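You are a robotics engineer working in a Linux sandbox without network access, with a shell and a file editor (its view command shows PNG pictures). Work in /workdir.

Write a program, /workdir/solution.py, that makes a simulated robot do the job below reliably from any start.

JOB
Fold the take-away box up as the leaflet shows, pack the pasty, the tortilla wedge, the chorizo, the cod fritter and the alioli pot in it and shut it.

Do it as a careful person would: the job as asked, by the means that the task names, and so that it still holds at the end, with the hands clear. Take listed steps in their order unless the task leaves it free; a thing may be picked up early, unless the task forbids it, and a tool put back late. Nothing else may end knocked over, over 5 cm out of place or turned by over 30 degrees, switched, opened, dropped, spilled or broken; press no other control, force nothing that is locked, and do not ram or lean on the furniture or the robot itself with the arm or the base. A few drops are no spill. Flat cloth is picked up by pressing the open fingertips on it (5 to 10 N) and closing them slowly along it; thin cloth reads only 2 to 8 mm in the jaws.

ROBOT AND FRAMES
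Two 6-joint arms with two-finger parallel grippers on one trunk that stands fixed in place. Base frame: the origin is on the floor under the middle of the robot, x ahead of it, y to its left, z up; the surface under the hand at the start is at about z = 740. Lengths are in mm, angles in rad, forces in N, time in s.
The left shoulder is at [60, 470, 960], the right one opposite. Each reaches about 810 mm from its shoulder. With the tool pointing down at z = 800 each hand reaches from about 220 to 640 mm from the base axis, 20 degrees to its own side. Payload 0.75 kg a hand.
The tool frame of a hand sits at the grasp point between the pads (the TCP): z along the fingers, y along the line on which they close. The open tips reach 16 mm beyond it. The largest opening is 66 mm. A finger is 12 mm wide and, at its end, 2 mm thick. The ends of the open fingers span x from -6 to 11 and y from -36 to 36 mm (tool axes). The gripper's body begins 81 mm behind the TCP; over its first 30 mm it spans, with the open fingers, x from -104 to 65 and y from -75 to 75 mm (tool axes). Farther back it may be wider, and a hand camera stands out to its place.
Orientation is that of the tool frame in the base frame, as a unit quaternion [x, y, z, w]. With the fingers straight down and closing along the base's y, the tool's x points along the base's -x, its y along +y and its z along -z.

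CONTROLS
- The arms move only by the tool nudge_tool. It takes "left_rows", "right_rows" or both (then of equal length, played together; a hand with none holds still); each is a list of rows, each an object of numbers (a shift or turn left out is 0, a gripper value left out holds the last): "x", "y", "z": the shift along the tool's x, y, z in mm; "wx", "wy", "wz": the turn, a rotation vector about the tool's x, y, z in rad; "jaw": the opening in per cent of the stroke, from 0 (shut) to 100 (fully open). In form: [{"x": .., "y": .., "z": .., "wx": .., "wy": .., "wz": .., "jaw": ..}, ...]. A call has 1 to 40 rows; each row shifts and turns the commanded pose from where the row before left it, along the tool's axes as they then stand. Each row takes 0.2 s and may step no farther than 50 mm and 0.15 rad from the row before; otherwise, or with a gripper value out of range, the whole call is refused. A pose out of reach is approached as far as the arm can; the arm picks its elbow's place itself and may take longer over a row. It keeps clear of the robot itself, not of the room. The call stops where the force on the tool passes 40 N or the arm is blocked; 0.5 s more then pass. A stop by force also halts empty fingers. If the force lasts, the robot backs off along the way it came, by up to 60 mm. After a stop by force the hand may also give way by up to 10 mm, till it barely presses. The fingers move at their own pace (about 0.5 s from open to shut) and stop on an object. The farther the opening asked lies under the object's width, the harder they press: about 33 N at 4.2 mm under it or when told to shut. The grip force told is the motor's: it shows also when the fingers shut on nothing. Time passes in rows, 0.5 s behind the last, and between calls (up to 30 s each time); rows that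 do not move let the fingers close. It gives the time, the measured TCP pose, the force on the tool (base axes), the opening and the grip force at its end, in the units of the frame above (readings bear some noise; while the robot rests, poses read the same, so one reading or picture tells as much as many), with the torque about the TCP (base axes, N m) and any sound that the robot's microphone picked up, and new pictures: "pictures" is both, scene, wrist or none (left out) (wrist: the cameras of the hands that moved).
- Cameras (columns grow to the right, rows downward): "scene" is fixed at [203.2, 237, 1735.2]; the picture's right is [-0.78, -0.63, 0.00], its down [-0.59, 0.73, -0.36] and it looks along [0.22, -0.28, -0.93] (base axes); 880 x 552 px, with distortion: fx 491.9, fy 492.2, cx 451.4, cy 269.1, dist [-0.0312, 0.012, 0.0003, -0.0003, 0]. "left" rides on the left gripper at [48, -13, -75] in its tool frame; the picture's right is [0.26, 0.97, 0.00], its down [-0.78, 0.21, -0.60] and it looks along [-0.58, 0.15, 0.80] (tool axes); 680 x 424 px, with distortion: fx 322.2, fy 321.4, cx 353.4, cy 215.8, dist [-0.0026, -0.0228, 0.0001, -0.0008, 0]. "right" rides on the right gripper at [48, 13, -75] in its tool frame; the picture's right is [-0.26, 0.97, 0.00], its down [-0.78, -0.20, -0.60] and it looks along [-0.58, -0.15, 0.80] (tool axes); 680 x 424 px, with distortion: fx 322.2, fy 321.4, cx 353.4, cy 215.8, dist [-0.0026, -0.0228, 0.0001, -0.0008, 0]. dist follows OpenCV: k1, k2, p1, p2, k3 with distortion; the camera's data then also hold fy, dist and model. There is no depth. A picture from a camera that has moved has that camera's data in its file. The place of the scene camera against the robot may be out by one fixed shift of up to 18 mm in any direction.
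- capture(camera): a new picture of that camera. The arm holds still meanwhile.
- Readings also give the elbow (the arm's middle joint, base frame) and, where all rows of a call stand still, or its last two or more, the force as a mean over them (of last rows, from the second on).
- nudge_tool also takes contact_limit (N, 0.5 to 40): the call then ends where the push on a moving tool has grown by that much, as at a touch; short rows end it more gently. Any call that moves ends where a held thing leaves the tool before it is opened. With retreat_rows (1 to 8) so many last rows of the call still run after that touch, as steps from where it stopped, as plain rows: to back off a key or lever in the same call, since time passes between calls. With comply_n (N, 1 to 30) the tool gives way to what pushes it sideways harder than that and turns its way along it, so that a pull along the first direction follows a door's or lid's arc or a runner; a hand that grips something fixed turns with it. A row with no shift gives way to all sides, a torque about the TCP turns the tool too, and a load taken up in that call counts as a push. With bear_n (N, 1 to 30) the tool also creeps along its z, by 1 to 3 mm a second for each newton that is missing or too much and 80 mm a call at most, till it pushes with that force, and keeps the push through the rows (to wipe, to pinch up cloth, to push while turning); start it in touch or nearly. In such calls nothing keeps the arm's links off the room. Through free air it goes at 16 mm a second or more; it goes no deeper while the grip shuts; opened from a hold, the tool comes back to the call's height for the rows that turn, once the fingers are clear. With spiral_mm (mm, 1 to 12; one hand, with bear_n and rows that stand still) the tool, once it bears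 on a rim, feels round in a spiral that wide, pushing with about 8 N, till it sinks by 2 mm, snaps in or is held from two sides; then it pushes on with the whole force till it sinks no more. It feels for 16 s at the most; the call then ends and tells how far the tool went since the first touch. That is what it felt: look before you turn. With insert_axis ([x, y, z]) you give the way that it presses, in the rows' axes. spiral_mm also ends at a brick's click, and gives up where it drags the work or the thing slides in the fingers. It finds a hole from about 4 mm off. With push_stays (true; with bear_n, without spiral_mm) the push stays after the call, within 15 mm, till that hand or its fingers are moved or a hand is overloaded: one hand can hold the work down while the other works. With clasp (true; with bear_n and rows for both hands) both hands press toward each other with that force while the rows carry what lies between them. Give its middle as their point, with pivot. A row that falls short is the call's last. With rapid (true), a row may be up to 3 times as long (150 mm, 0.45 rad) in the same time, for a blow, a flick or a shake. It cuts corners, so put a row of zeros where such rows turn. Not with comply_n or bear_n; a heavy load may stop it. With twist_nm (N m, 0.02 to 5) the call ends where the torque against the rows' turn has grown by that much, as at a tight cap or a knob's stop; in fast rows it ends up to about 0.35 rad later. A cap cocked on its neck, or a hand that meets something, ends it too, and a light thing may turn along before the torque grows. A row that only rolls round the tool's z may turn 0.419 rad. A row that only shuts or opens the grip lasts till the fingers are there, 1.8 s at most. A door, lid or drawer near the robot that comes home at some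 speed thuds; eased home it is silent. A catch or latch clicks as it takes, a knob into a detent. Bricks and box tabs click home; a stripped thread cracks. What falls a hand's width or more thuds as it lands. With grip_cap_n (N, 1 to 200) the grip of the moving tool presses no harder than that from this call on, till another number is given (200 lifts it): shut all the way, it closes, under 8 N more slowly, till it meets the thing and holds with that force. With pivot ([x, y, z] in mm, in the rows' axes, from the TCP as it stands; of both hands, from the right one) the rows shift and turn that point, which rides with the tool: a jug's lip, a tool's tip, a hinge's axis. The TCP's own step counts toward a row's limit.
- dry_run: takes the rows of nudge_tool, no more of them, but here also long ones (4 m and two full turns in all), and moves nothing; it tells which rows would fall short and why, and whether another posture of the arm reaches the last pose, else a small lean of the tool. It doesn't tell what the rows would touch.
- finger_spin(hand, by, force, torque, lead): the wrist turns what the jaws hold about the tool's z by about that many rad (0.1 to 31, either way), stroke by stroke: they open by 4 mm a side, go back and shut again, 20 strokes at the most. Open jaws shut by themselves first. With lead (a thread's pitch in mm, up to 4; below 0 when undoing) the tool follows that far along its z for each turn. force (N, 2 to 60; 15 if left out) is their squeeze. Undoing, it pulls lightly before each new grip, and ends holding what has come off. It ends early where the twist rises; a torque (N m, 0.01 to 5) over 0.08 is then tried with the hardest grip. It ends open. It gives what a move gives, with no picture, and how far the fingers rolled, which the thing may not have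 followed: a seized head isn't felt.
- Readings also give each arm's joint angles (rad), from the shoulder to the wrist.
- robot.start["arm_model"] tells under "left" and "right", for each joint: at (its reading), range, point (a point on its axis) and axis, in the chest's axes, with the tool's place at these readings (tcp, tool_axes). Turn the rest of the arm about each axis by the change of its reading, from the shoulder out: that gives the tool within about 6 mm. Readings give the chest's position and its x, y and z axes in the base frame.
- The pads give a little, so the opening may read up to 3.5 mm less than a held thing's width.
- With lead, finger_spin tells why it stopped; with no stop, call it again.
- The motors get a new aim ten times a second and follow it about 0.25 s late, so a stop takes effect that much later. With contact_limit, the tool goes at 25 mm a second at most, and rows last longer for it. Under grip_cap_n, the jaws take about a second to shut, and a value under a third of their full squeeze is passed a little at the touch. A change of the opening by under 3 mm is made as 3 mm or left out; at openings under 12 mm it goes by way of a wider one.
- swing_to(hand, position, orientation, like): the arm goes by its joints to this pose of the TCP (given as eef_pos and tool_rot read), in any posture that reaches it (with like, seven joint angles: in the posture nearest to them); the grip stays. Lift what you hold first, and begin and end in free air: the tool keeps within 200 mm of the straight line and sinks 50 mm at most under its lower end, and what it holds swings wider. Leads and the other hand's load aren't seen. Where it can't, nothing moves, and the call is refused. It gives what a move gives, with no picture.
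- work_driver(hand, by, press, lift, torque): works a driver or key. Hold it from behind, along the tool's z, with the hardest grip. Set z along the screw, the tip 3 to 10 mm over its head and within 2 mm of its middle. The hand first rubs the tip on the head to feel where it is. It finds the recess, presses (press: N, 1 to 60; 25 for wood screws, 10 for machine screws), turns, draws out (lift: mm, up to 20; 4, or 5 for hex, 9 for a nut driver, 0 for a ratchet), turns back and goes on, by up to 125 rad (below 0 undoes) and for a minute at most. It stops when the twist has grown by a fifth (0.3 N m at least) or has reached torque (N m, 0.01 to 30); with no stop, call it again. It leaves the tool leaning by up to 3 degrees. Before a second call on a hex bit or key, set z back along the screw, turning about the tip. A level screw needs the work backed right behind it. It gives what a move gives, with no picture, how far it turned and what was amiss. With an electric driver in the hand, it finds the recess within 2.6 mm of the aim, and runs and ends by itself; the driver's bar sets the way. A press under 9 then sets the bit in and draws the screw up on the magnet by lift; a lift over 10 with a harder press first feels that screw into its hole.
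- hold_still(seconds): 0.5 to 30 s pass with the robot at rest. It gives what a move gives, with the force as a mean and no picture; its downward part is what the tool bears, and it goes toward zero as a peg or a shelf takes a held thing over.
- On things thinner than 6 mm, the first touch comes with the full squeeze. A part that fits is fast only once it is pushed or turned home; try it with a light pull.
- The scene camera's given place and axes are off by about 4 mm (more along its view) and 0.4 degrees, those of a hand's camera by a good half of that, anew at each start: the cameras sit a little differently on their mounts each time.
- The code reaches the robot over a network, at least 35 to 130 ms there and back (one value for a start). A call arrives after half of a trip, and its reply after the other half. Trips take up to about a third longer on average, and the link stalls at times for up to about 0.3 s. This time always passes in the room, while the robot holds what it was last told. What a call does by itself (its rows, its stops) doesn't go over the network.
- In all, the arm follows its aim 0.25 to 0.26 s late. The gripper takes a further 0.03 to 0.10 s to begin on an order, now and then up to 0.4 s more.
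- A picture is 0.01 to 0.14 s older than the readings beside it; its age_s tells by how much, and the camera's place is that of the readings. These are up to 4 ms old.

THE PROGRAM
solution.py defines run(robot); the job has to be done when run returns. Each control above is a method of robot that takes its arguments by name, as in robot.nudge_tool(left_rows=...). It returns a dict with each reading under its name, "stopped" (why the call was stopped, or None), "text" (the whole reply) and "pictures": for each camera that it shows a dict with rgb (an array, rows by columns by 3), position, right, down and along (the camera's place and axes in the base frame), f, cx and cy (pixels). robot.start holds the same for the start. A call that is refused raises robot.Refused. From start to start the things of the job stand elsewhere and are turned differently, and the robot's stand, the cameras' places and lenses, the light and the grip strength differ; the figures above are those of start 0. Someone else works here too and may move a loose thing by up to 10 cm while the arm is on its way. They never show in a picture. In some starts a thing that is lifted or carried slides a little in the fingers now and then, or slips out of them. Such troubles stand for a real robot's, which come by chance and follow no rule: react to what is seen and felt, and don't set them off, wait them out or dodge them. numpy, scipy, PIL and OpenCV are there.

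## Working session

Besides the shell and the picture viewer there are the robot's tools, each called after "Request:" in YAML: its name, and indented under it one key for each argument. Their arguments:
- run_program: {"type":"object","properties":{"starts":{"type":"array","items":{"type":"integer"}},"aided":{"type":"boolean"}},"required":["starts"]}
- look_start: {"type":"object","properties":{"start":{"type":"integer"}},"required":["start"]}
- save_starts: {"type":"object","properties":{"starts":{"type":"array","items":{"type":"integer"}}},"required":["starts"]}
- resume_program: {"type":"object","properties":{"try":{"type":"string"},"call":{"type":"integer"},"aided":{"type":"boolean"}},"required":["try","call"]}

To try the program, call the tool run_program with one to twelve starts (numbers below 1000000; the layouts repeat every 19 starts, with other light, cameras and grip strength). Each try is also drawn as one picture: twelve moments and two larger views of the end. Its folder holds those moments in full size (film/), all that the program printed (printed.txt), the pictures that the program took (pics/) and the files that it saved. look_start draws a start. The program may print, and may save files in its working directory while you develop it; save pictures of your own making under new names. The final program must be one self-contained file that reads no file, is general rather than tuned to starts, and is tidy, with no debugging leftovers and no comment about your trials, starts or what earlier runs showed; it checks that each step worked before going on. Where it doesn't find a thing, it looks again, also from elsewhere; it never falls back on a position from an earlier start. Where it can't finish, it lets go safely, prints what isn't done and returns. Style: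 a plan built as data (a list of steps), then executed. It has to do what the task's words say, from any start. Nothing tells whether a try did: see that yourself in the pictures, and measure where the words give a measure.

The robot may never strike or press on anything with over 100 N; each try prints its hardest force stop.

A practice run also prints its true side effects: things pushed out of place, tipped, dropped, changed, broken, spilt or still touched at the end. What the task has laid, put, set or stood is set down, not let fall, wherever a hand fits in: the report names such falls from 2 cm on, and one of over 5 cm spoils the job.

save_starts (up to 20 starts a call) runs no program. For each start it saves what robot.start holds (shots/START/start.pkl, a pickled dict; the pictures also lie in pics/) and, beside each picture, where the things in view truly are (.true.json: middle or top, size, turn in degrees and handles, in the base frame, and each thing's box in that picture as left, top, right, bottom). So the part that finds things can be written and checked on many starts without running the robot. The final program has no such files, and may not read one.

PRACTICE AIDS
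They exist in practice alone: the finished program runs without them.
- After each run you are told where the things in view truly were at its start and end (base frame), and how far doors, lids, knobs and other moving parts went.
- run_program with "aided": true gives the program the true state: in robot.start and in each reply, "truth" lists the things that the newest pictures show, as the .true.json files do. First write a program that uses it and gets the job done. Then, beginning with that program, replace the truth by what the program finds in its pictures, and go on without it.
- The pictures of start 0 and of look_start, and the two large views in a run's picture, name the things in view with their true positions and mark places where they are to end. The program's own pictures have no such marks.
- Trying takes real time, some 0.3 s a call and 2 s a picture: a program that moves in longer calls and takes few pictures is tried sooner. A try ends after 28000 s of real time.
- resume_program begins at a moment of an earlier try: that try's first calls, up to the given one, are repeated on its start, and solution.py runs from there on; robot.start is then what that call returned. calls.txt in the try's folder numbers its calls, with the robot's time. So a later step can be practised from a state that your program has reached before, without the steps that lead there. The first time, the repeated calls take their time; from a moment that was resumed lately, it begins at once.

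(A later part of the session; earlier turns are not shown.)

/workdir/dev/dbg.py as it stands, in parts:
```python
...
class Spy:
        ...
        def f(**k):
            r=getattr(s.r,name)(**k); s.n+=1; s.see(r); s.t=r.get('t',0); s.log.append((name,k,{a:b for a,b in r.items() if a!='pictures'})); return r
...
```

Request:
run_program:
  starts: [545]
  aided: true

```text
start 545: the program ran to its end; ended at 200 s after 75 calls; force stops 0; side effects: none; picture: runs/141_start545/film.png
truly, at the start (base frame, mm): take-away box middle [492.0, 364.0, 741.0], turned -175.0 degrees; pasty middle [328.0, -155.0, 754.0], turned -86.0 degrees; take-away box inside top [492.0, 362.0, 743.0], turned -175.0 degrees; tortilla wedge middle [390.0, -155.0, 757.0], turned -90.0 degrees; chorizo middle [452.0, -155.0, 756.0], turned -96.0 degrees; cod fritter middle [510.0, -155.0, 758.0], turned -82.0 degrees; alioli pot middle [572.0, -155.0, 759.0], turned -90.0 degrees; mince ball middle [585.0, -739.0, 893.0], turned -90.0 degrees; side plate middle [605.0, -765.0, 874.0], turned -90.0 degrees; take-away box right back ear middle [382.0, 229.0, 741.0], turned to 0.0 degrees (shut 90.0, open 0.0); burger press plunger middle [610.0, -570.0, 1042.0], slid to -0.0 (shut 0.0, open 85.0); fork drawer middle [419.0, -753.0, 736.0], slid to 0.0 (shut 0.0, open 352.0); take-away box right lid wing middle [402.0, 106.0, 741.0], turned to 0.0 degrees (shut 90.0, open 0.0); take-away box right side middle [372.0, 354.0, 741.0], turned to 0.0 degrees (shut 90.0, open 0.0); take-away box back wall middle [502.0, 238.0, 741.0], turned to -0.0 degrees (shut 90.0, open 0.0); take-away box lid middle [512.0, 118.0, 741.0], turned to 0.0 degrees (shut 90.0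, open 0.0)
truly, at the end (base frame, mm): take-away box middle [492.0, 364.0, 741.0], turned -175.0 degrees; pasty middle [328.0, -155.0, 754.0], turned -86.0 degrees; take-away box inside top [492.0, 362.0, 743.0], turned -175.0 degrees; tortilla wedge middle [390.0, -155.0, 757.0], turned -90.0 degrees; chorizo middle [452.0, -155.0, 756.0], turned -96.0 degrees; cod fritter middle [510.0, -155.0, 758.0], turned -82.0 degrees; alioli pot middle [572.0, -155.0, 759.0], turned -90.0 degrees; take-away box lid flap middle [522.0, 3.0, 741.0], turned to 0.0 degrees (shut 90.0, open 0.0); take-away box lid middle [512.0, 118.0, 741.0], turned to 0.0 degrees (shut 90.0, open 0.0); take-away box right lid wing middle [402.0, 106.0, 741.0], turned to 0.0 degrees (shut 90.0, open 0.0); take-away box left lid wing middle [623.0, 124.0, 741.0], turned to 0.0 degrees (shut 90.0, open 0.0); black order tray middle [450.0, -155.0, 746.0], turned -90.0 degrees; take-away box back wall middle [502.0, 238.0, 741.0], turned to -0.0 degrees (shut 90.0, open 0.0); take-away box right back ear middle [382.0, 229.0, 741.0], turned to 0.0 degrees (shut 90.0, open 0.0); take-away box left back ear middle [622.0, 249.0, 741.0], turned to 0.0 degrees (shut 90.0, open 0.0); take-away box right side middle [372.0, 354.0, 741.0], turned to 0.0 degrees (shut 90.0, open 0.0)
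truly, parts that move: take-away box right back ear turns from 90 (shut) to 0 (open) degrees: 0 at the start, 0 to 0 on the way, 0 at the end; burger press plunger slides from 0 (shut) to 85 (open) mm: -0 at the start, -0 to -0 on the way, -0 at the end; fork drawer slides from 0 (shut) to 352 (open) mm: 0 at the start, 0 to 0 on the way, 0 at the end; take-away box right lid wing turns from 90 (shut) to 0 (open) degrees: 0 at the start, 0 to 0 on the way, 0 at the end; take-away box right side turns from 90 (shut) to 0 (open) degrees: 0 at the start, 0 to 0 on the way, 0 at the end; take-away box back wall turns from 90 (shut) to 0 (open) degrees: -0 at the start, -0 to -0 on the way, -0 at the end; take-away box lid turns from 90 (shut) to 0 (open) degrees: 0 at the start, 0 to 0 on the way, 0 at the end; take-away box wall top turns from 90 (shut) to 0 (open) degrees: -0 at the start, -0 to -0 on the way, -0 at the end
Trying to gauge the right arm: stopped in row 13 (right hand): the arm was blocked (hand on something outside); the commanded pose is now the measured one.
gauge the right arm | stopped in row 13 (right hand): the arm was blocked (hand on s;
real 221 s
```

```bash
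cd /workdir && cat runs/114_start403/printed.txt | cut -c1-260; sed -n '/^def hold_flap/,/^def /p' dev/fold.py | cut -c1-170; sed -n '/    def approach/,/    def lift_off/p' dev/bench.py | cut -c1-170; grep -h -B4 "TROUBLE.*force on" runs/085_start38/log.txt runs/084_start6/log.txt runs/085_start13/log.txt runs/087_start42/log.txt | cut -c1-170 | head -24
```

```text
Trying to take hold of the flap: stopped in row 3 (left hand): the force on the tool passed its limit at 40 N (the readings are from after the stop); the commanded pose is now the measured one.
The box is folded, packed and shut.
def hold_flap(bench):
    """Sees to it that the right hand has the flap, by which it steadies, rolls and moves the box."""
    right, box = bench.right, bench.box
    if not has_card(right):
        slope = box.folds.get("lid", 0) + box.folds.get("back", 0)
        if slope < 11:
            slide(bench)
            lift_lid(bench)
        else:
            steep = box.folded({"flap": max(40 - slope, 8)})
            level = box.folded({"lid": box.folds["lid"] + max(27 - slope, 0), "flap": 8})
            bench.approach(right, FLAP.pose(steep, back=50, gap=OPEN))
            bench.line(right, [FLAP.pose(steep)] + [FLAP.pose(level, gap=g) for g in (OPEN, 0, 0, 0)], step=15, grip_cap_n=200)
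            bench.box = level
        check_grip(right, "flap")
        bench.look()
    p, R = right.pose(right.aim)
    _, y, z = R[:, 2] @ bench.box.frame("lid")[1]
    bench.box, bench.way_down = bench.box.folded({"flap": np.degrees(np.arctan2(-z, y))}), [Pose(p, R, np.zeros(3))]
    return riding(right, bench.box, "flap")


def bring(bench, x, y):
    def approach(self, arm, pose):
        """Takes the hand to a pose beside the box, and makes sure that the box has stayed meanwhile."""
        self.travel(arm, pose, self.box)
        self.check_stayed([self.overview()])

    def check_stayed(self, views):
        borne, belied = np.sum([agreement(view, self.box) for view in views], 0); note(f'  approach {borne}/{belied}')
        if belied > 12 + 0.3 * borne:
            raise Trouble("the box has been moved")

    def press(self, arm, pose, force):
        """Sets the fingertips down from above on the card at this pose, and presses."""
        self.approach(arm, pose.raised(72))
        self.line(arm, [pose.raised(8)], step=15)
        self.line(arm, [pose, pose._replace(push=-force * EZ)], step=3)

    def lift_off(self, arm):
  look #72 373/0 [388.6 340.3] -0.1 d [ 1.6 -3.7] -0.1 
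  approach 196/0
  against #81 box [387, 343, 741] y-360 t0  | gap 66.2 F [ -8 -25  14] gf 1 err [ 2 -2  1]
   STOP #82 stopped in row 5 (left hand): the force on the tool passed its limit at 40 N (the readings are from after the 
TROUBLE stopped in row 5 (left hand): the force on the tool passed its limit at 40 N (the readings are from after the stop); the commanded pose is now the measured one
--
  against #79 box [413, 335, 741] y-1 t0  | gap 66.1 F [-2 -6  5] gf 0 err [-18  20   4]
  raised #80 box [413, 335, 741] y-1 t0  | gap 66.1 F [ 0  1 -5] gf 0 err [-22  18  -2]
scan lid 0 0;   seen 0
scan lid 0 0;   STOP #86 stopped in row 8 (left hand): the force on the tool passed its limit at 40 N (the readings are from after the 
TROUBLE stopped in row 8 (left hand): the force on the tool passed its limit at 40 N (the readings are from after the stop); the commanded pose is now the measured one
--
  rolled #98 box [449, 317, 802] y-1 t25 flap=6 lid=28 | gap 1.9 F [-11  -7   2] gf 33 err [1 0 1]
  around #100 box [449, 317, 802] y-1 t25 flap=6 lid=28 | gap 65.9 F [ 0 -2  4] gf 0 err [0 1 2]
  shut #101 box [448, 317, 795] y-2 t24 flap=6 ns=24 lid=26 back=3 | gap 3.1 F [0 0 2] gf 34 err [0 0 1]
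   STOP #102 stopped in row 9 (left hand): the force on the tool passed its limit at 40 N (the readings are from after the 
TROUBLE stopped in row 9 (left hand): the force on the tool passed its limit at 40 N (the readings are from after the stop); the commanded pose is now the measured one
--
== shut the box #385 t=0 real=0
  approach 266/0
  stop #389 box [374, 24, 741] y-181 t0 front=90 rim=81 liner=98 nfe=90 ffe=90 ns=89 fs=89 flap=78 | gap 0.0 F [-4 -4  4] gf 18 err [-1  1  0]
   STOP #391 stopped in row 3 (left hand): the force on the tool passed its limit at 40 N (the readings are from after the 
TROUBLE stopped in row 3 (left hand): the force on the tool passed its limit at 40 N (the readings are from after the stop); the commanded pose is now the measured one
```

```bash
cd /workdir && python3 final.py | cut -c1-60 && cp solution.py sol_final_h.py && diff sol_final_g.py sol_final_h.py | cut -c1-150
```

```text
undefined set() unused {'run'}
attributes never read set() | lines 2019 longest 137 semicol
284a285
>         self.bumps = []  # the balls that a hand filled where it met something
361c362
<         middles, radii = other.balls(other.q, other.gap)
---
>         middles, radii = map(np.concatenate, zip(other.balls(other.q, other.gap), *self.bumps))
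421c422,429
<         self.play({arm: [(q, None, np.zeros(3), pose.gap) for q in best]})
---
>         try:
>             self.play({arm: [(q, None, np.zeros(3), pose.gap) for q in best]})
>         except Trouble as trouble:
>             if re.search("blocked|force", str(trouble)):  # the arm goes back the way it came, and shuns that place from now on
>                 self.bumps.append([values[:-5] for values in arm.balls(arm.q, arm.gap)])  # without the forearm
>                 passed = best[:np.abs(best - arm.q).sum(1).argmin()]
>                 self.play({arm: [(q, None, np.zeros(3), None) for q in (*passed[::-1], start)]})
>             raise
881a890
>             come_round(bench)
892a902,911
> def come_round(bench):
>     """Brings the right hand in if it is out beside the table: high and close to the shoulder, past whatever stands there."""
>     arm = bench.right
>     p, R = arm.pose()
>     bearing = bearing_of(p - arm.shoulder)
>     if bearing < 0:
>         bench.line(arm, [Pose(arm.shoulder + rz(rad(angle)) @ vec(270, 0, 90), rz(rad(angle - bearing)) @ R, np.zeros(3))
>                          for angle in np.linspace(bearing, 25, 7)])
> 
> 
1927a1947
>     Step("bring the right hand to the table", come_round),
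```

Request:
run_program:
  starts: [545,754,773,617]
  aided: false

```text
start 545: the program ran to its end; ended at 1154 s after 421 calls; force stops 0; side effects: none; picture: runs/142_start545/film.png
truly, at the start (base frame, mm): take-away box middle [492.0, 364.0, 741.0], turned -175.0 degrees; pasty middle [328.0, -155.0, 754.0], turned -86.0 degrees; take-away box inside top [492.0, 362.0, 743.0], turned -175.0 degrees; tortilla wedge middle [390.0, -155.0, 757.0], turned -90.0 degrees; chorizo middle [452.0, -155.0, 756.0], turned -96.0 degrees; cod fritter middle [510.0, -155.0, 758.0], turned -82.0 degrees; alioli pot middle [572.0, -155.0, 759.0], turned -90.0 degrees; mince ball middle [585.0, -739.0, 893.0], turned -90.0 degrees; side plate middle [605.0, -765.0, 874.0], turned -90.0 degrees; take-away box right back ear middle [382.0, 229.0, 741.0], turned to 0.0 degrees (shut 90.0, open 0.0); burger press plunger middle [610.0, -570.0, 1042.0], slid to -0.0 (shut 0.0, open 85.0); fork drawer middle [419.0, -753.0, 736.0], slid to 0.0 (shut 0.0, open 352.0); take-away box right lid wing middle [402.0, 106.0, 741.0], turned to 0.0 degrees (shut 90.0, open 0.0); take-away box right side middle [372.0, 354.0, 741.0], turned to 0.0 degrees (shut 90.0, open 0.0); take-away box back wall middle [502.0, 238.0, 741.0], turned to -0.0 degrees (shut 90.0, open 0.0); take-away box lid middle [512.0, 118.0, 741.0], turned to 0.0 degrees (shut 90.0, open 0.0)
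truly, at the end (base frame, mm): take-away box left lid wing middle [281.0, 36.0, 771.0], turned to 95.1 degrees (shut 90.0, open 0.0); take-away box left side middle [275.0, 32.0, 766.0], turned to 89.5 degrees (shut 90.0, open 0.0); take-away box lid middle [372.0, 36.0, 790.0], turned to 92.4 degrees (shut 90.0, open 0.0); take-away box back wall middle [375.0, 132.0, 766.0], turned to 87.4 degrees (shut 90.0, open 0.0); burger press plunger middle [610.0, -570.0, 1042.0], slid to -0.0 (shut 0.0, open 85.0); take-away box wall top middle [368.0, -70.0, 790.0], turned to 80.5 degrees (shut 90.0, open 0.0); take-away box lid flap middle [368.0, -61.0, 771.0], turned to 87.2 degrees (shut 90.0, open 0.0); take-away box inner wall middle [368.0, -66.0, 767.0], turned to 98.5 degrees (shut 90.0, open 0.0); take-away box front wall middle [368.0, -73.0, 766.0], turned to 89.5 degrees (shut 90.0, open 0.0); take-away box right side middle [468.0, 26.0, 766.0], turned to 89.5 degrees (shut 90.0, open 0.0); black order tray middle [449.0, -155.0, 746.0], turned -90.0 degrees; mince ball middle [585.0, -739.0, 893.0], turned -90.0 degrees; fork drawer middle [419.0, -753.0, 736.0], slid to 0.0 (shut 0.0, open 352.0); side plate middle [605.0, -765.0, 874.0], turned -90.0 degrees
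truly, parts that move: take-away box right back ear turns from 90 (shut) to 0 (open) degrees: 0 at the start, -8.3 to 146.7 on the way, 89.4 at the end; burger press plunger slides from 0 (shut) to 85 (open) mm: -0 at the start, -0 to -0 on the way, -0 at the end; fork drawer slides from 0 (shut) to 352 (open) mm: 0 at the start, 0 to 0 on the way, 0 at the end; take-away box right lid wing turns from 90 (shut) to 0 (open) degrees: 0 at the start, 0 to 161 on the way, 95.1 at the end; take-away box right side turns from 90 (shut) to 0 (open) degrees: 0 at the start, 0 to 139.9 on the way, 89.5 at the end; take-away box back wall turns from 90 (shut) to 0 (open) degrees: -0 at the start, -0.1 to 90.5 on the way, 87.4 at the end; take-away box lid turns from 90 (shut) to 0 (open) degrees: 0 at the start, 0 to 92.4 on the way, 92.4 at the end; take-away box wall top turns from 90 (shut) to 0 (open) degrees: -0 at the start, -0 to 125.6 on the way, 80.5 at the end
The box is folded, packed and shut.

start 754: the program ran to its end; ended at 1143 s after 419 calls; force stops 0; side effects: none; picture: runs/142_start754/film.png
truly, at the start (base frame, mm): take-away box middle [492.0, 364.0, 741.0], turned -175.0 degrees; pasty middle [328.0, -155.0, 754.0], turned -86.0 degrees; take-away box inside top [492.0, 362.0, 743.0], turned -175.0 degrees; tortilla wedge middle [390.0, -155.0, 757.0], turned -90.0 degrees; chorizo middle [452.0, -155.0, 756.0], turned -96.0 degrees; cod fritter middle [510.0, -155.0, 758.0], turned -82.0 degrees; alioli pot middle [572.0, -155.0, 759.0], turned -90.0 degrees; mince ball middle [585.0, -739.0, 893.0], turned -90.0 degrees; burger press plunger middle [610.0, -570.0, 1042.0], slid to -0.0 (shut 0.0, open 85.0);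 side plate middle [605.0, -765.0, 874.0], turned -90.0 degrees; take-away box right back ear middle [382.0, 229.0, 741.0], turned to 0.0 degrees (shut 90.0, open 0.0); take-away box right lid wing middle [402.0, 106.0, 741.0], turned to 0.0 degrees (shut 90.0, open 0.0); take-away box right side middle [372.0, 354.0, 741.0], turned to 0.0 degrees (shut 90.0, open 0.0); take-away box back wall middle [502.0, 238.0, 741.0], turned to -0.0 degrees (shut 90.0, open 0.0); take-away box lid middle [512.0, 118.0, 741.0], turned to 0.0 degrees (shut 90.0, open 0.0); take-away box right front ear middle [361.0, 481.0, 741.0], turned to -0.0 degrees (shut 90.0, open 0.0)
truly, at the end (base frame, mm): take-away box inside top [374.0, 32.0, 743.0], turned -2.0 degrees; take-away box left lid wing middle [282.0, 37.0, 767.0], turned to 90.1 degrees (shut 90.0, open 0.0); take-away box left side middle [277.0, 33.0, 766.0], turned to 89.5 degrees (shut 90.0, open 0.0); take-away box lid middle [374.0, 37.0, 786.0], turned to 93.9 degrees (shut 90.0, open 0.0); take-away box back wall middle [377.0, 133.0, 766.0], turned to 87.9 degrees (shut 90.0, open 0.0); burger press plunger middle [610.0, -570.0, 1042.0], slid to -0.0 (shut 0.0, open 85.0); take-away box wall top middle [371.0, -68.0, 790.0], turned to 82.1 degrees (shut 90.0, open 0.0); take-away box lid flap middle [371.0, -60.0, 764.0], turned to 86.0 degrees (shut 90.0, open 0.0); take-away box inner wall middle [371.0, -65.0, 767.0], turned to 97.0 degrees (shut 90.0, open 0.0); take-away box front wall middle [371.0, -72.0, 766.0], turned to 89.5 degrees (shut 90.0, open 0.0); take-away box right lid wing middle [465.0, 31.0, 768.0], turned to 91.6 degrees (shut 90.0, open 0.0); take-away box right side middle [470.0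, 27.0, 766.0], turned to 89.5 degrees (shut 90.0, open 0.0); black order tray middle [450.0, -155.0, 746.0], turned -90.0 degrees; mince ball middle [585.0, -739.0, 893.0], turned -90.0 degrees; side plate middle [605.0, -765.0, 874.0], turned -90.0 degrees
truly, parts that move: burger press plunger slides from 0 (shut) to 85 (open) mm: -0 at the start, -0 to -0 on the way, -0 at the end; take-away box right back ear turns from 90 (shut) to 0 (open) degrees: 0 at the start, -7.2 to 148.1 on the way, 89.4 at the end; take-away box right lid wing turns from 90 (shut) to 0 (open) degrees: 0 at the start, 0 to 160.1 on the way, 91.6 at the end; take-away box right side turns from 90 (shut) to 0 (open) degrees: 0 at the start, 0 to 139.4 on the way, 89.5 at the end; take-away box back wall turns from 90 (shut) to 0 (open) degrees: -0 at the start, -0.2 to 90.5 on the way, 87.9 at the end; take-away box lid turns from 90 (shut) to 0 (open) degrees: 0 at the start, 0 to 93.9 on the way, 93.9 at the end; take-away box right front ear turns from 90 (shut) to 0 (open) degrees: -0 at the start, -6.9 to 155 on the way, 89.6 at the end; take-away box wall top turns from 90 (shut) to 0 (open) degrees: -0 at the start, -0 to 129 on the way, 82.1 at the end
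The box is folded, packed and shut.

start 773: the program ran to its end; ended at 1454 s after 581 calls; force stops 0; side effects: none; picture: runs/142_start773/film.png
truly, at the start (base frame, mm): take-away box middle [492.0, 364.0, 741.0], turned -175.0 degrees; pasty middle [328.0, -155.0, 754.0], turned -86.0 degrees; take-away box inside top [492.0, 362.0, 743.0], turned -175.0 degrees; tortilla wedge middle [390.0, -155.0, 757.0], turned -90.0 degrees; chorizo middle [452.0, -155.0, 756.0], turned -96.0 degrees; cod fritter middle [510.0, -155.0, 758.0], turned -82.0 degrees; alioli pot middle [572.0, -155.0, 759.0], turned -90.0 degrees; take-away box right back ear middle [382.0, 229.0, 741.0], turned to 0.0 degrees (shut 90.0, open 0.0); take-away box right lid wing middle [402.0, 106.0, 741.0], turned to 0.0 degrees (shut 90.0, open 0.0); mince ball middle [585.0, -739.0, 893.0], turned -90.0 degrees; take-away box back wall middle [502.0, 238.0, 741.0], turned to -0.0 degrees (shut 90.0, open 0.0); burger press plunger middle [610.0, -570.0, 1042.0], slid to -0.0 (shut 0.0, open 85.0); take-away box right side middle [372.0, 354.0, 741.0], turned to 0.0 degrees (shut 90.0, open 0.0); fork drawer middle [419.0, -753.0, 736.0], slid to 0.0 (shut 0.0, open 352.0); take-away box lid middle [512.0, 118.0, 741.0], turned to 0.0 degrees (shut 90.0, open 0.0); side plate middle [605.0, -765.0, 874.0], turned -90.0 degrees
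truly, at the end (base frame, mm): pasty middle [327.0, -8.0, 753.0], turned -93.0 degrees; take-away box back wall middle [379.0, 129.0, 766.0], turned to 86.7 degrees (shut 90.0, open 0.0); take-away box lid middle [374.0, 35.0, 803.0], turned to 85.4 degrees (shut 90.0, open 0.0); take-away box wall top middle [369.0, -72.0, 790.0], turned to 80.1 degrees (shut 90.0, open 0.0); take-away box lid flap middle [369.0, -63.0, 796.0], turned to 90.4 degrees (shut 90.0, open 0.0); take-away box front wall middle [368.0, -76.0, 766.0], turned to 89.5 degrees (shut 90.0, open 0.0); take-away box inner wall middle [369.0, -69.0, 767.0], turned to 98.9 degrees (shut 90.0, open 0.0); black order tray middle [448.0, -155.0, 746.0], turned -90.0 degrees; take-away box left lid wing middle [282.0, 34.0, 784.0], turned to 90.8 degrees (shut 90.0, open 0.0); take-away box left side middle [277.0, 31.0, 766.0], turned to 89.5 degrees (shut 90.0, open 0.0); take-away box right side middle [470.0, 21.0, 766.0], turned to 89.5 degrees (shut 90.0, open 0.0); box leaflet middle [777.0, 134.0, 873.0], turned -100.0 degrees
truly, parts that move: take-away box right back ear turns from 90 (shut) to 0 (open) degrees: 0 at the start, -9.1 to 149.1 on the way, 89.3 at the end; take-away box right lid wing turns from 90 (shut) to 0 (open) degrees: 0 at the start, 0 to 157.9 on the way, 90.4 at the end; take-away box back wall turns from 90 (shut) to 0 (open) degrees: -0 at the start, -0.3 to 90.5 on the way, 86.7 at the end; burger press plunger slides from 0 (shut) to 85 (open) mm: -0 at the start, -0 to -0 on the way, -0 at the end; take-away box right side turns from 90 (shut) to 0 (open) degrees: 0 at the start, 0 to 140.2 on the way, 89.5 at the end; fork drawer slides from 0 (shut) to 352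 (open) mm: 0 at the start, 0 to 0 on the way, 0 at the end; take-away box lid turns from 90 (shut) to 0 (open) degrees: 0 at the start, 0 to 92.6 on the way, 85.4 at the end; take-away box wall top turns from 90 (shut) to 0 (open) degrees: -0 at the start, -0 to 125.5 on the way, 80.1 at the end
Trying to roll the front wall over the ears: the liner is wedged in the jaws.
Trying to shut the box: the flap stands at 40 degrees.
Trying to shut the box: the right hand can't reach [383. -14. 928.].
Trying to shut the box: the right hand can't reach [383. -14. 928.].
Trying to shut the box: the right hand can't reach [383. -14. 928.].
Trying to shut the box: the right hand can't reach [383. -15. 928.].
Trying to shut the box: the right hand can't reach [383. -15. 928.].
Gave up, as the right hand can't reach [383. -15. 928.]. Not done: shut the box.

start 617: the program ran to its end; ended at 1297 s after 479 calls; force stops 0; side effects: none; picture: runs/142_start617/film.png
truly, at the start (base frame, mm): take-away box middle [500.0, 295.0, 741.0], turned 180.0 degrees; pasty middle [378.0, -205.0, 754.0], turned -86.0 degrees; take-away box inside top [500.0, 293.0, 743.0], turned 180.0 degrees; tortilla wedge middle [440.0, -205.0, 757.0], turned -90.0 degrees; chorizo middle [502.0, -205.0, 756.0], turned -96.0 degrees; cod fritter middle [560.0, -205.0, 758.0], turned -82.0 degrees; alioli pot middle [622.0, -205.0, 759.0], turned -90.0 degrees; take-away box right lid wing middle [389.0, 45.0, 741.0], turned to 0.0 degrees (shut 90.0, open 0.0); take-away box right back ear middle [380.0, 169.0, 741.0], turned to 0.0 degrees (shut 90.0, open 0.0); mince ball middle [635.0, -789.0, 893.0], turned -90.0 degrees; take-away box lid middle [500.0, 48.0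, 741.0], turned to 0.0 degrees (shut 90.0, open 0.0); take-away box back wall middle [500.0, 169.0, 741.0], turned to -0.0 degrees (shut 90.0, open 0.0); take-away box right side middle [379.0, 295.0, 741.0], turned to 0.0 degrees (shut 90.0, open 0.0); burger press plunger middle [660.0, -620.0, 1042.0], slid to -0.0 (shut 0.0, open 85.0); side plate middle [655.0, -815.0, 874.0], turned -90.0 degrees; take-away box lid flap middle [500.0, -68.0, 741.0], turned to 0.0 degrees (shut 90.0, open 0.0)
truly, at the end (base frame, mm): take-away box middle [377.0, 19.0, 741.0], turned -2.0 degrees; take-away box lid middle [377.0, 26.0, 790.0], turned to 92.6 degrees (shut 90.0, open 0.0); take-away box left lid wing middle [287.0, 25.0, 771.0], turned to 97.4 degrees (shut 90.0, open 0.0); take-away box left side middle [280.0, 22.0, 766.0], turned to 89.5 degrees (shut 90.0, open 0.0); take-away box back wall middle [379.0, 122.0, 766.0], turned to 87.4 degrees (shut 90.0, open 0.0); take-away box wall top middle [374.0, -80.0, 790.0], turned to 80.8 degrees (shut 90.0, open 0.0); take-away box left front ear middle [306.0, -78.0, 766.0], turned to 89.6 degrees (shut 90.0, open 0.0); take-away box right lid wing middle [469.0, 20.0, 771.0], turned to 90.6 degrees (shut 90.0, open 0.0); take-away box lid flap middle [374.0, -71.0, 770.0], turned to 87.1 degrees (shut 90.0, open 0.0); take-away box inner wall middle [374.0, -76.0, 767.0], turned to 98.3 degrees (shut 90.0, open 0.0); take-away box right side middle [473.0, 16.0, 766.0], turned to 89.5 degrees (shut 90.0, open 0.0); take-away box front wall middle [374.0, -83.0, 766.0], turned to 89.5 degrees (shut 90.0, open 0.0); black order tray middle [500.0, -205.0, 746.0], turned -90.0 degrees; burger press plunger middle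 [660.0, -620.0, 1042.0], slid to -0.0 (shut 0.0, open 85.0)
truly, parts that move: take-away box right lid wing turns from 90 (shut) to 0 (open) degrees: 0 at the start, 0 to 157.1 on the way, 90.6 at the end; take-away box right back ear turns from 90 (shut) to 0 (open) degrees: 0 at the start, -8.1 to 148.4 on the way, 89.4 at the end; take-away box lid turns from 90 (shut) to 0 (open) degrees: 0 at the start, 0 to 92.6 on the way, 92.6 at the end; take-away box back wall turns from 90 (shut) to 0 (open) degrees: -0 at the start, -0.4 to 90.5 on the way, 87.4 at the end; take-away box right side turns from 90 (shut) to 0 (open) degrees: 0 at the start, 0 to 139.8 on the way, 89.5 at the end; burger press plunger slides from 0 (shut) to 85 (open) mm: -0 at the start, -0 to -0 on the way, -0 at the end; take-away box lid flap turns from 90 (shut) to 0 (open) degrees: 0 at the start, -10.8 to 135.7 on the way, 87.1 at the end; take-away box front wall turns from 90 (shut) to 0 (open) degrees: -0 at the start, -0 to 91.2 on the way, 89.5 at the end
Trying to roll the front wall over the ears: the liner is wedged in the jaws.
Trying to press the crease of the far wing: the far wing stands at 83 degrees.
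The box is folded, packed and shut.
```

```bash
cd /workdir; ls runs/142_start773/pics/*.png | tail -21 | xargs -n1 basename | tr '\n' ' '; awk '$1>=418 && $1<=475 {printf "%s %s %s;",$1,$2,substr($4,1,5)}' runs/142_start773/calls.txt; echo; sed -n '/^def astride_rear/,/^def shut/p' dev/close.py | cut -c1-170; grep -n "^AJAR" dev/close.py; python3 - <<'E'
import glob,cv2,os,numpy as np
d='/workdir/runs/142_start773/pics/'; L=sorted(glob.glob(d+'*_left.png'))[-7:]
def load(f):
    im=cv2.imread(f)
    if 'scene' in f: im=im[150:450,200:680]
    c=cv2.resize(im,(453,283)); c=np.clip(c.astype(float)*215/np.percentile(c,95),0,255).astype(np.uint8); cv2.putText(c,os.path.basename(f),(5,18),0,.55,(0,0,255),2); return c
fs=[L[1],L[2],L[-1]]
cv2.imwrite('/workdir/m_773.png',np.vstack([np.hstack([load(f) for f in fs]),np.hstack([load(f.replace('left','scene')) for f in fs])]))
E
```

```text
438_left.png 438_scene.png 442_right.png 444_scene.png 475_left.png 475_scene.png 489_left.png 489_scene.png 491_scene.png 515_left.png 515_scene.png 517_scene.png 541_left.png 541_scene.png 543_scene.png 567_left.png 567_scene.png 569_scene.png 593_left.png 593_scene.png 595_scene.png 418 1133.7 nudge;419 1135.3 nudge;420 1137.2 nudge;421 1139.1 nudge;422 1140.3 nudge;423 1141.4 nudge;424 1149.4 nudge;425 1151.4 nudge;426 1153.0 nudge;427 1154.7 nudge;428 1157.1 nudge;429 1158.5 nudge;430 1160.0 nudge;431 1161.6 nudge;432 1163.5 nudge;433 1164.9 nudge;434 1166.1 nudge;435 1168.3 nudge;436 1170.8 nudge;437 1177.6 nudge;438 1183.6 nudge;439 1184.4 nudge;440 1187.6 swing;441 1188.5 nudge;442 1189.5 nudge;443 1190.7 nudge;444 1192.2 nudge;445 1193.8 nudge;446 1194.6 swing;447 1195.5 nudge;448 1196.5 nudge;449 1197.7 nudge;450 1199.3 nudge;451 1200.8 nudge;452 1202.4 nudge;453 1203.2 nudge;454 1211.3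 nudge;455 1211.3 captu;456 1213.0 nudge;457 1220.8 nudge;458 1221.9 nudge;459 1223.3 nudge;460 1229.9 nudge;461 1231.5 nudge;462 1233.4 nudge;463 1235.5 nudge;464 1236.8 nudge;465 1238.0 nudge;466 1238.8 swing;467 1239.7 nudge;468 1240.7 nudge;469 1241.9 nudge;470 1243.4 nudge;471 1245.0 nudge;472 1245.8 swing;473 1246.7 nudge;474 1247.7 nudge;475 1249.0 nudge;
def astride_rear(box, lid, forward=0):
    """One finger on the back wall and one on the half-shut lid."""
    shape = box.folded({"back": 90, "lid": lid})
    top, wall = shape.place((0, -194.5, 0), "lid"), shape.place((0, -130, 0), "back")
    gap = np.linalg.norm(top - wall) + 0.8
    return Pose(wall, axes(np.cross(top - wall, box.R[:, 0]), wall - top), fingertip(1, gap), gap,
                forward * box.R[:, 1] - 6 * EZ)


def shut(bench):
5:AJAR = 58  # with the lid bent no farther than this, the flap hangs well above the front wall
```

View /workdir/m_773.png

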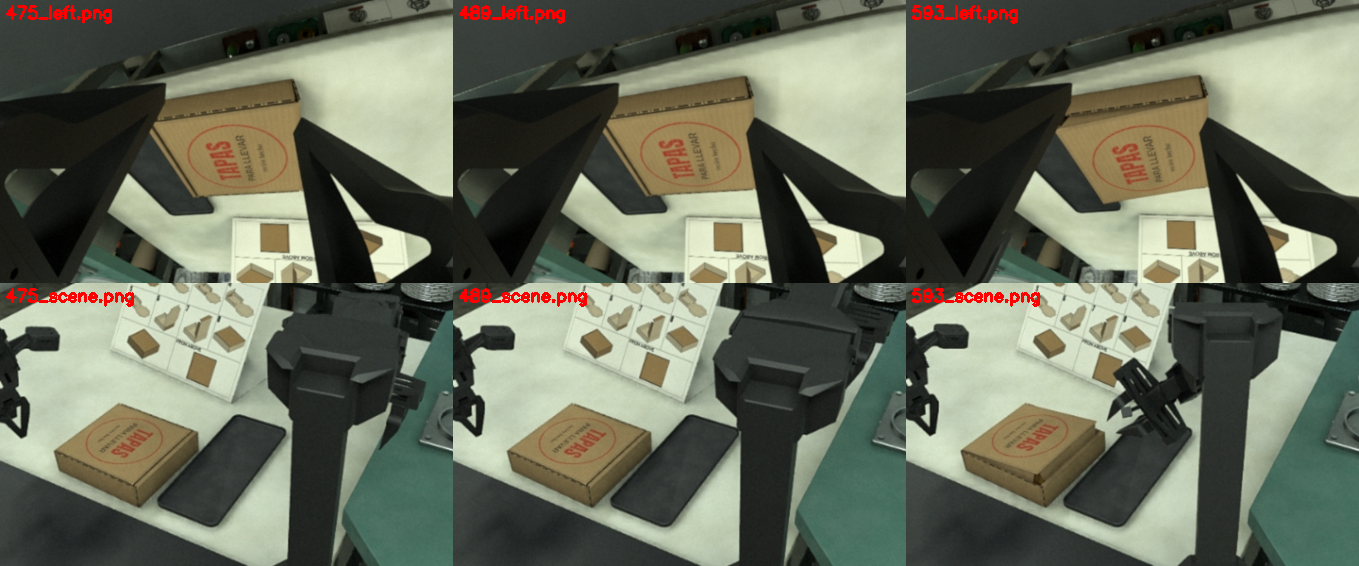

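```bash
cd /workdir; cat dev/close.py; cat dev/plan.py
```

```text
# ---------------------------------------------------------------- shutting

AJAR = 58  # with the lid bent no farther than this, the flap hangs well above the front wall


def swing_lid(bench):
    """The right hand blocks the front wall; the left pushes the lid over, sliding down it to stand the back wall up.

    The push has to come close to the lid's crease: if that gives first, the wings run into the ears.
    """
    left, right, box = bench.left, bench.right, bench.box

    def block(off, z):
        return Pose(box.place((0, 104 + off, z)), box.R @ hand(-90, 45, -90), gap=0)

    def behind(back, lid, r, dip, gap, push=0, off=0, drag=0):
        shape = box.folded({"back": back, "lid": lid})
        R = box.R @ rx(-rad(dip)) @ axes(EY, -EZ)
        return Pose(shape.place((0, -149.5 - r, -off), "lid"), R, fingertip(-1, gap), gap,
                    shape.frame("lid")[1] @ vec(0, drag, push))

    if box.folds["back"] < 35:
        now = box.folds["back"], box.folds["lid"], 178, 21, 12, 0
        rising = [(30, 36, 150, 12, 12, 1, 0, 1), (34, 37, 70, 16, 24, 2, 0, 2), (45, 36, 15, 29, 24, 3, 0, 3),
                  (68, 34, 12, 32, 28, 5, 0, 2)]
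    else:
        now, rising = (box.folds["back"], box.folds["lid"], 12, 32, 28, 0), []
    keys = [(*now, 14, 0), (*now, 0, 0), *rising, (91, 33, 12, 32, 33, 7, 0, 1), (91, 35, 45, 34, OPEN, 7, 0, 0),
            (91, 48, 45, 42, OPEN, 6, 0, 2), (91, AJAR, 45, 49, OPEN, 6, 0, 1)]
    start = behind(*keys[0])
    bench.approach(right, block(30, 70))
    bench.line(right, [block(12, 27), block(2, 27)], step=15); say('stop', right)
    bench.travel(left, start._replace(point=start.point - 50 * box.R[:, 1]), box)
    bench.line(left, [start]); say('under')
    for a, b in zip(keys, keys[1:]):
        bench.line(left, sweep(behind, [a, b], (4, 2, 10, 5, 8, 2, 4, 2)), loose=True); say(str(b))
    bench.line(left, [astride_rear(box, AJAR)] * 2, loose=True); say('astride')
    bench.line(right, [block(40, 70)])


def astride_rear(box, lid, forward=0):
    """One finger on the back wall and one on the half-shut lid."""
    shape = box.folded({"back": 90, "lid": lid})
    top, wall = shape.place((0, -194.5, 0), "lid"), shape.place((0, -130, 0), "back")
    gap = np.linalg.norm(top - wall) + 0.8
    return Pose(wall, axes(np.cross(top - wall, box.R[:, 0]), wall - top), fingertip(1, gap), gap,
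                forward * box.R[:, 1] - 6 * EZ)


def shut(bench):
    """With the left hand astride the rear, the right one bends the flap in behind the front wall and presses the lid home."""
    put_back(bench)
    left, right, box = bench.left, bench.right, bench.box

    def astride_flap(lid, flap, off=0, wide=0, down=0, back=0):
        shape = box.folded({"back": 90, "lid": lid, "flap": flap})
        top, face = shape.place((0, -302.5, 0), "lid"), shape.place((0, -369.5, -wide), "flap")
        gap = min(np.linalg.norm(face - top) + 0.8, OPEN)
        R = axes(np.cross(face - top, box.R[:, 0]), top - face)
        return Pose(top - off * R[:, 2], R, fingertip(1, gap), gap, -down * EZ - back * box.R[:, 1])

    def on_lid(lid, lean, gap, down, back):
        top = box.folded({"back": 90, "lid": lid}).place((0, -302.5, 0), "lid")
        return Pose(top, box.R @ hand(-90, lean, -90), fingertip(1, gap), gap, -down * EZ - back * box.R[:, 1])

    def follow(make, keys, per, rear):
        for k in range(len(keys) - 1):
            poses = sweep(make, keys[k:k + 2], per)
            backing = [astride_rear(box, *values) for values in np.linspace(*rear[k:k + 2], len(poses) + 1)[1:]]
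            bench.together({right: poses, left: backing}, loose=True); say(str(keys[k + 1]), right)
            if right.shortfall() > 13:
                raise Trouble("the flap has caught on the front wall")

    swing_lid(bench)
    bend = np.clip(box.folds["flap"], 45, 76)
    tuck = [(62, bend, 42, 10, 0, 0), (65, bend, 0, 10, 0, 0), (69, 76, 0, 4, 1, 0), (71, 110, 0, 0, 2, 5),
            (78, 110, 0, 0, 2, 5), (81.5, 106, 0, 0, 2, 5)]
    # The hand rolls round its upper fingertip and opens little by little, so that the lid can't spring up meanwhile.
    press = [(81.5, 30, 44, 2, 5), (82, 17, 44, 3, 2), (85, 4, OPEN, 4, 0), (90, 4, OPEN, 4, 0), (90, 4, OPEN, 15, 0)]
    bench.travel(right, astride_flap(*tuck[0]), box.folded({"back": 90, "lid": 62}))
    follow(astride_flap, tuck, (2, 5, 10, 5, 2, 2), [(AJAR, 0)] * 3 + [(60, 5), (65, 5), (66, 5)])
    follow(on_lid, press, (1.5, 3, 3.5, 4, 3), [(66, 5), (66, 2)] + [(66, 0)] * 3)
    for arm in (left, right):
        here = Pose(*arm.pose(arm.aim), np.zeros(3))
        bench.line(arm, [here.drawn_back(length) for length in (0, 10, 90)], step=15); say('off', arm)
    bench.box = box.folded({"back": 89, "lid": 92, "flap": 87})
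    bench.vantage = 360, 160, 45  # low down, where the slope of the lid shows
    park(bench, right)


def check_lid(box):
    """The outline of the shut box tells the height of the lid's front edge far better than the angle of either crease."""
    gape = box.place((0, -342, 0), "lid")[2] - box.place((0, 150, 0), "front")[2]
    if gape > 26:
        raise Trouble(f"the lid gapes by {gape:.0f} mm")


# ---------------------------------------------------------------- the plan

class Step(NamedTuple):
    """What to do, with what, between which angles the creases then have to be seen, and what else to check on the box."""
    name: str
    do: Callable
    given: tuple = ()
    folds: dict = {}
    check: Callable = None


def ear_step(where, end):
    panel, x, y = f"{where} {end} ear", 1 if where == "far" else -1, 1 if end == "front" else -1
    return Step(f"fold in the {panel}", fold_ear, (panel, x, y), {panel: (70, 110)})


def wing_steps(wing, sign):
    return [Step(f"fold the {wing}", fold_wing, (wing, sign), {wing: (58, 110)}),
            Step(f"press the crease of the {wing}", nip_wing, (wing, sign), {wing: (84, 110)})]


PLAN = [
    Step("find the blank", find_blank),
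    Step("gauge the left arm", gauge, ("left", (130, -230), 12)),
    Step("bring the right hand to the table", come_round),
    Step("gauge the right arm", gauge, ("right", (-170, -370), 10)),
    Step("find the food", find_tray),
    Step("take hold of the flap", hold_flap),
    Step("fold up the near side", fold_side, (Grip("near side", (-123, 0), 15, 1), (425, 320), 144.5), {"near side": (74, 100)}),
    Step("fold up the far side", fold_side, (Grip("far side", (124, 40), 205, 1), (350, 335), -96.5), {"far side": (74, 100)}),
    ear_step("far", "back"), ear_step("far", "front"), ear_step("near", "front"), ear_step("near", "back"),
    Step("crease the front wall", crease_front, (), {"front": (15, 60), "rim": (50, 100)}),
    Step("roll the front wall over the ears", roll_over, (), {"front": (82, 100), "near side": (74, 100), "far side": (74, 100)}),
    Step("click the tabs into their slots", latch, (), {"front": (85, 95)}),
    Step("fold up the back wall", raise_back, (), {"back": (10, 45), "lid": (10, 45)}),
    Step("turn the box toward the food", turn_round),
    *wing_steps("near wing", -1), *wing_steps("far wing", 1),
    Step("fold the flap", fold_flap, (), {"flap": (65, 95)}),
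    Step("draw the box near", draw_near),
    *(Step(f"pack the {name}", pack, (name,)) for name in FOODS),
    Step("shut the box", shut, (), dict.fromkeys(("back", "lid", "flap"), (70, 110)), check_lid),
]


def let_go(bench, arm):
    """Opens the hand and draws it back as far as it will go."""
    with suppress(Trouble):
        bench.anchor(arm)
    here = Pose(*arm.pose(), np.zeros(3), min(arm.gap + 25, OPEN))
    for back, up in ((0, 0), (0, 0), (20, 0), (45, 15), (60, 40)):
        with suppress(Trouble):
            bench.line(arm, [here.drawn_back(back).raised(up)] * 2, step=12, loose=True, grip_cap_n=200)


def back_off(bench, keep_flap):
    """Frees the hands after a mishap; the right one first sets down what it holds."""
    let_go(bench, bench.left)
    if bench.way_down and bench.right.gap > 0.8:
        with suppress(Trouble):
            bench.line(bench.right, bench.way_down, step=12, loose=True)
    if not (keep_flap and has_card(bench.right)):
        bench.way_down = []
        let_go(bench, bench.right)


def attempt(bench, step):
    """Does a step and checks it, and tries again after a mishap. Gives the last trouble, or None."""
    trouble = None
    for _ in range(6):
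        try:
            if trouble:
                back_off(bench, keep_flap=True)
                if bench.box:
                    bench.look(*step.folds)
            step.do(bench, *step.given)
            folds = bench.look(*step.folds).folds if step.folds else {}
            for panel, (least, most) in step.folds.items():
                if not least <= folds[panel] <= most:
                    raise Trouble(f"the {panel} stands at {folds[panel]:.0f} degrees")
            if step.check:
                step.check(bench.box)
            return None
        except (Trouble, ValueError) as error:  # a ValueError comes of a picture with nothing to measure
            trouble = str(error); note('TROUBLE', trouble)
            print(f"Trying to {step.name}: {trouble}.")
    return trouble


def run(robot):
    bench = Bench(robot)
    for number, step in enumerate(PLAN):
        trouble = attempt(bench, step)
        if trouble:
            back_off(bench, keep_flap=False)
            print(f"Gave up, as {trouble}. Not done: {', '.join(left.name for left in PLAN[number:])}.")
            return
    print("The box is folded, packed and shut.")
```

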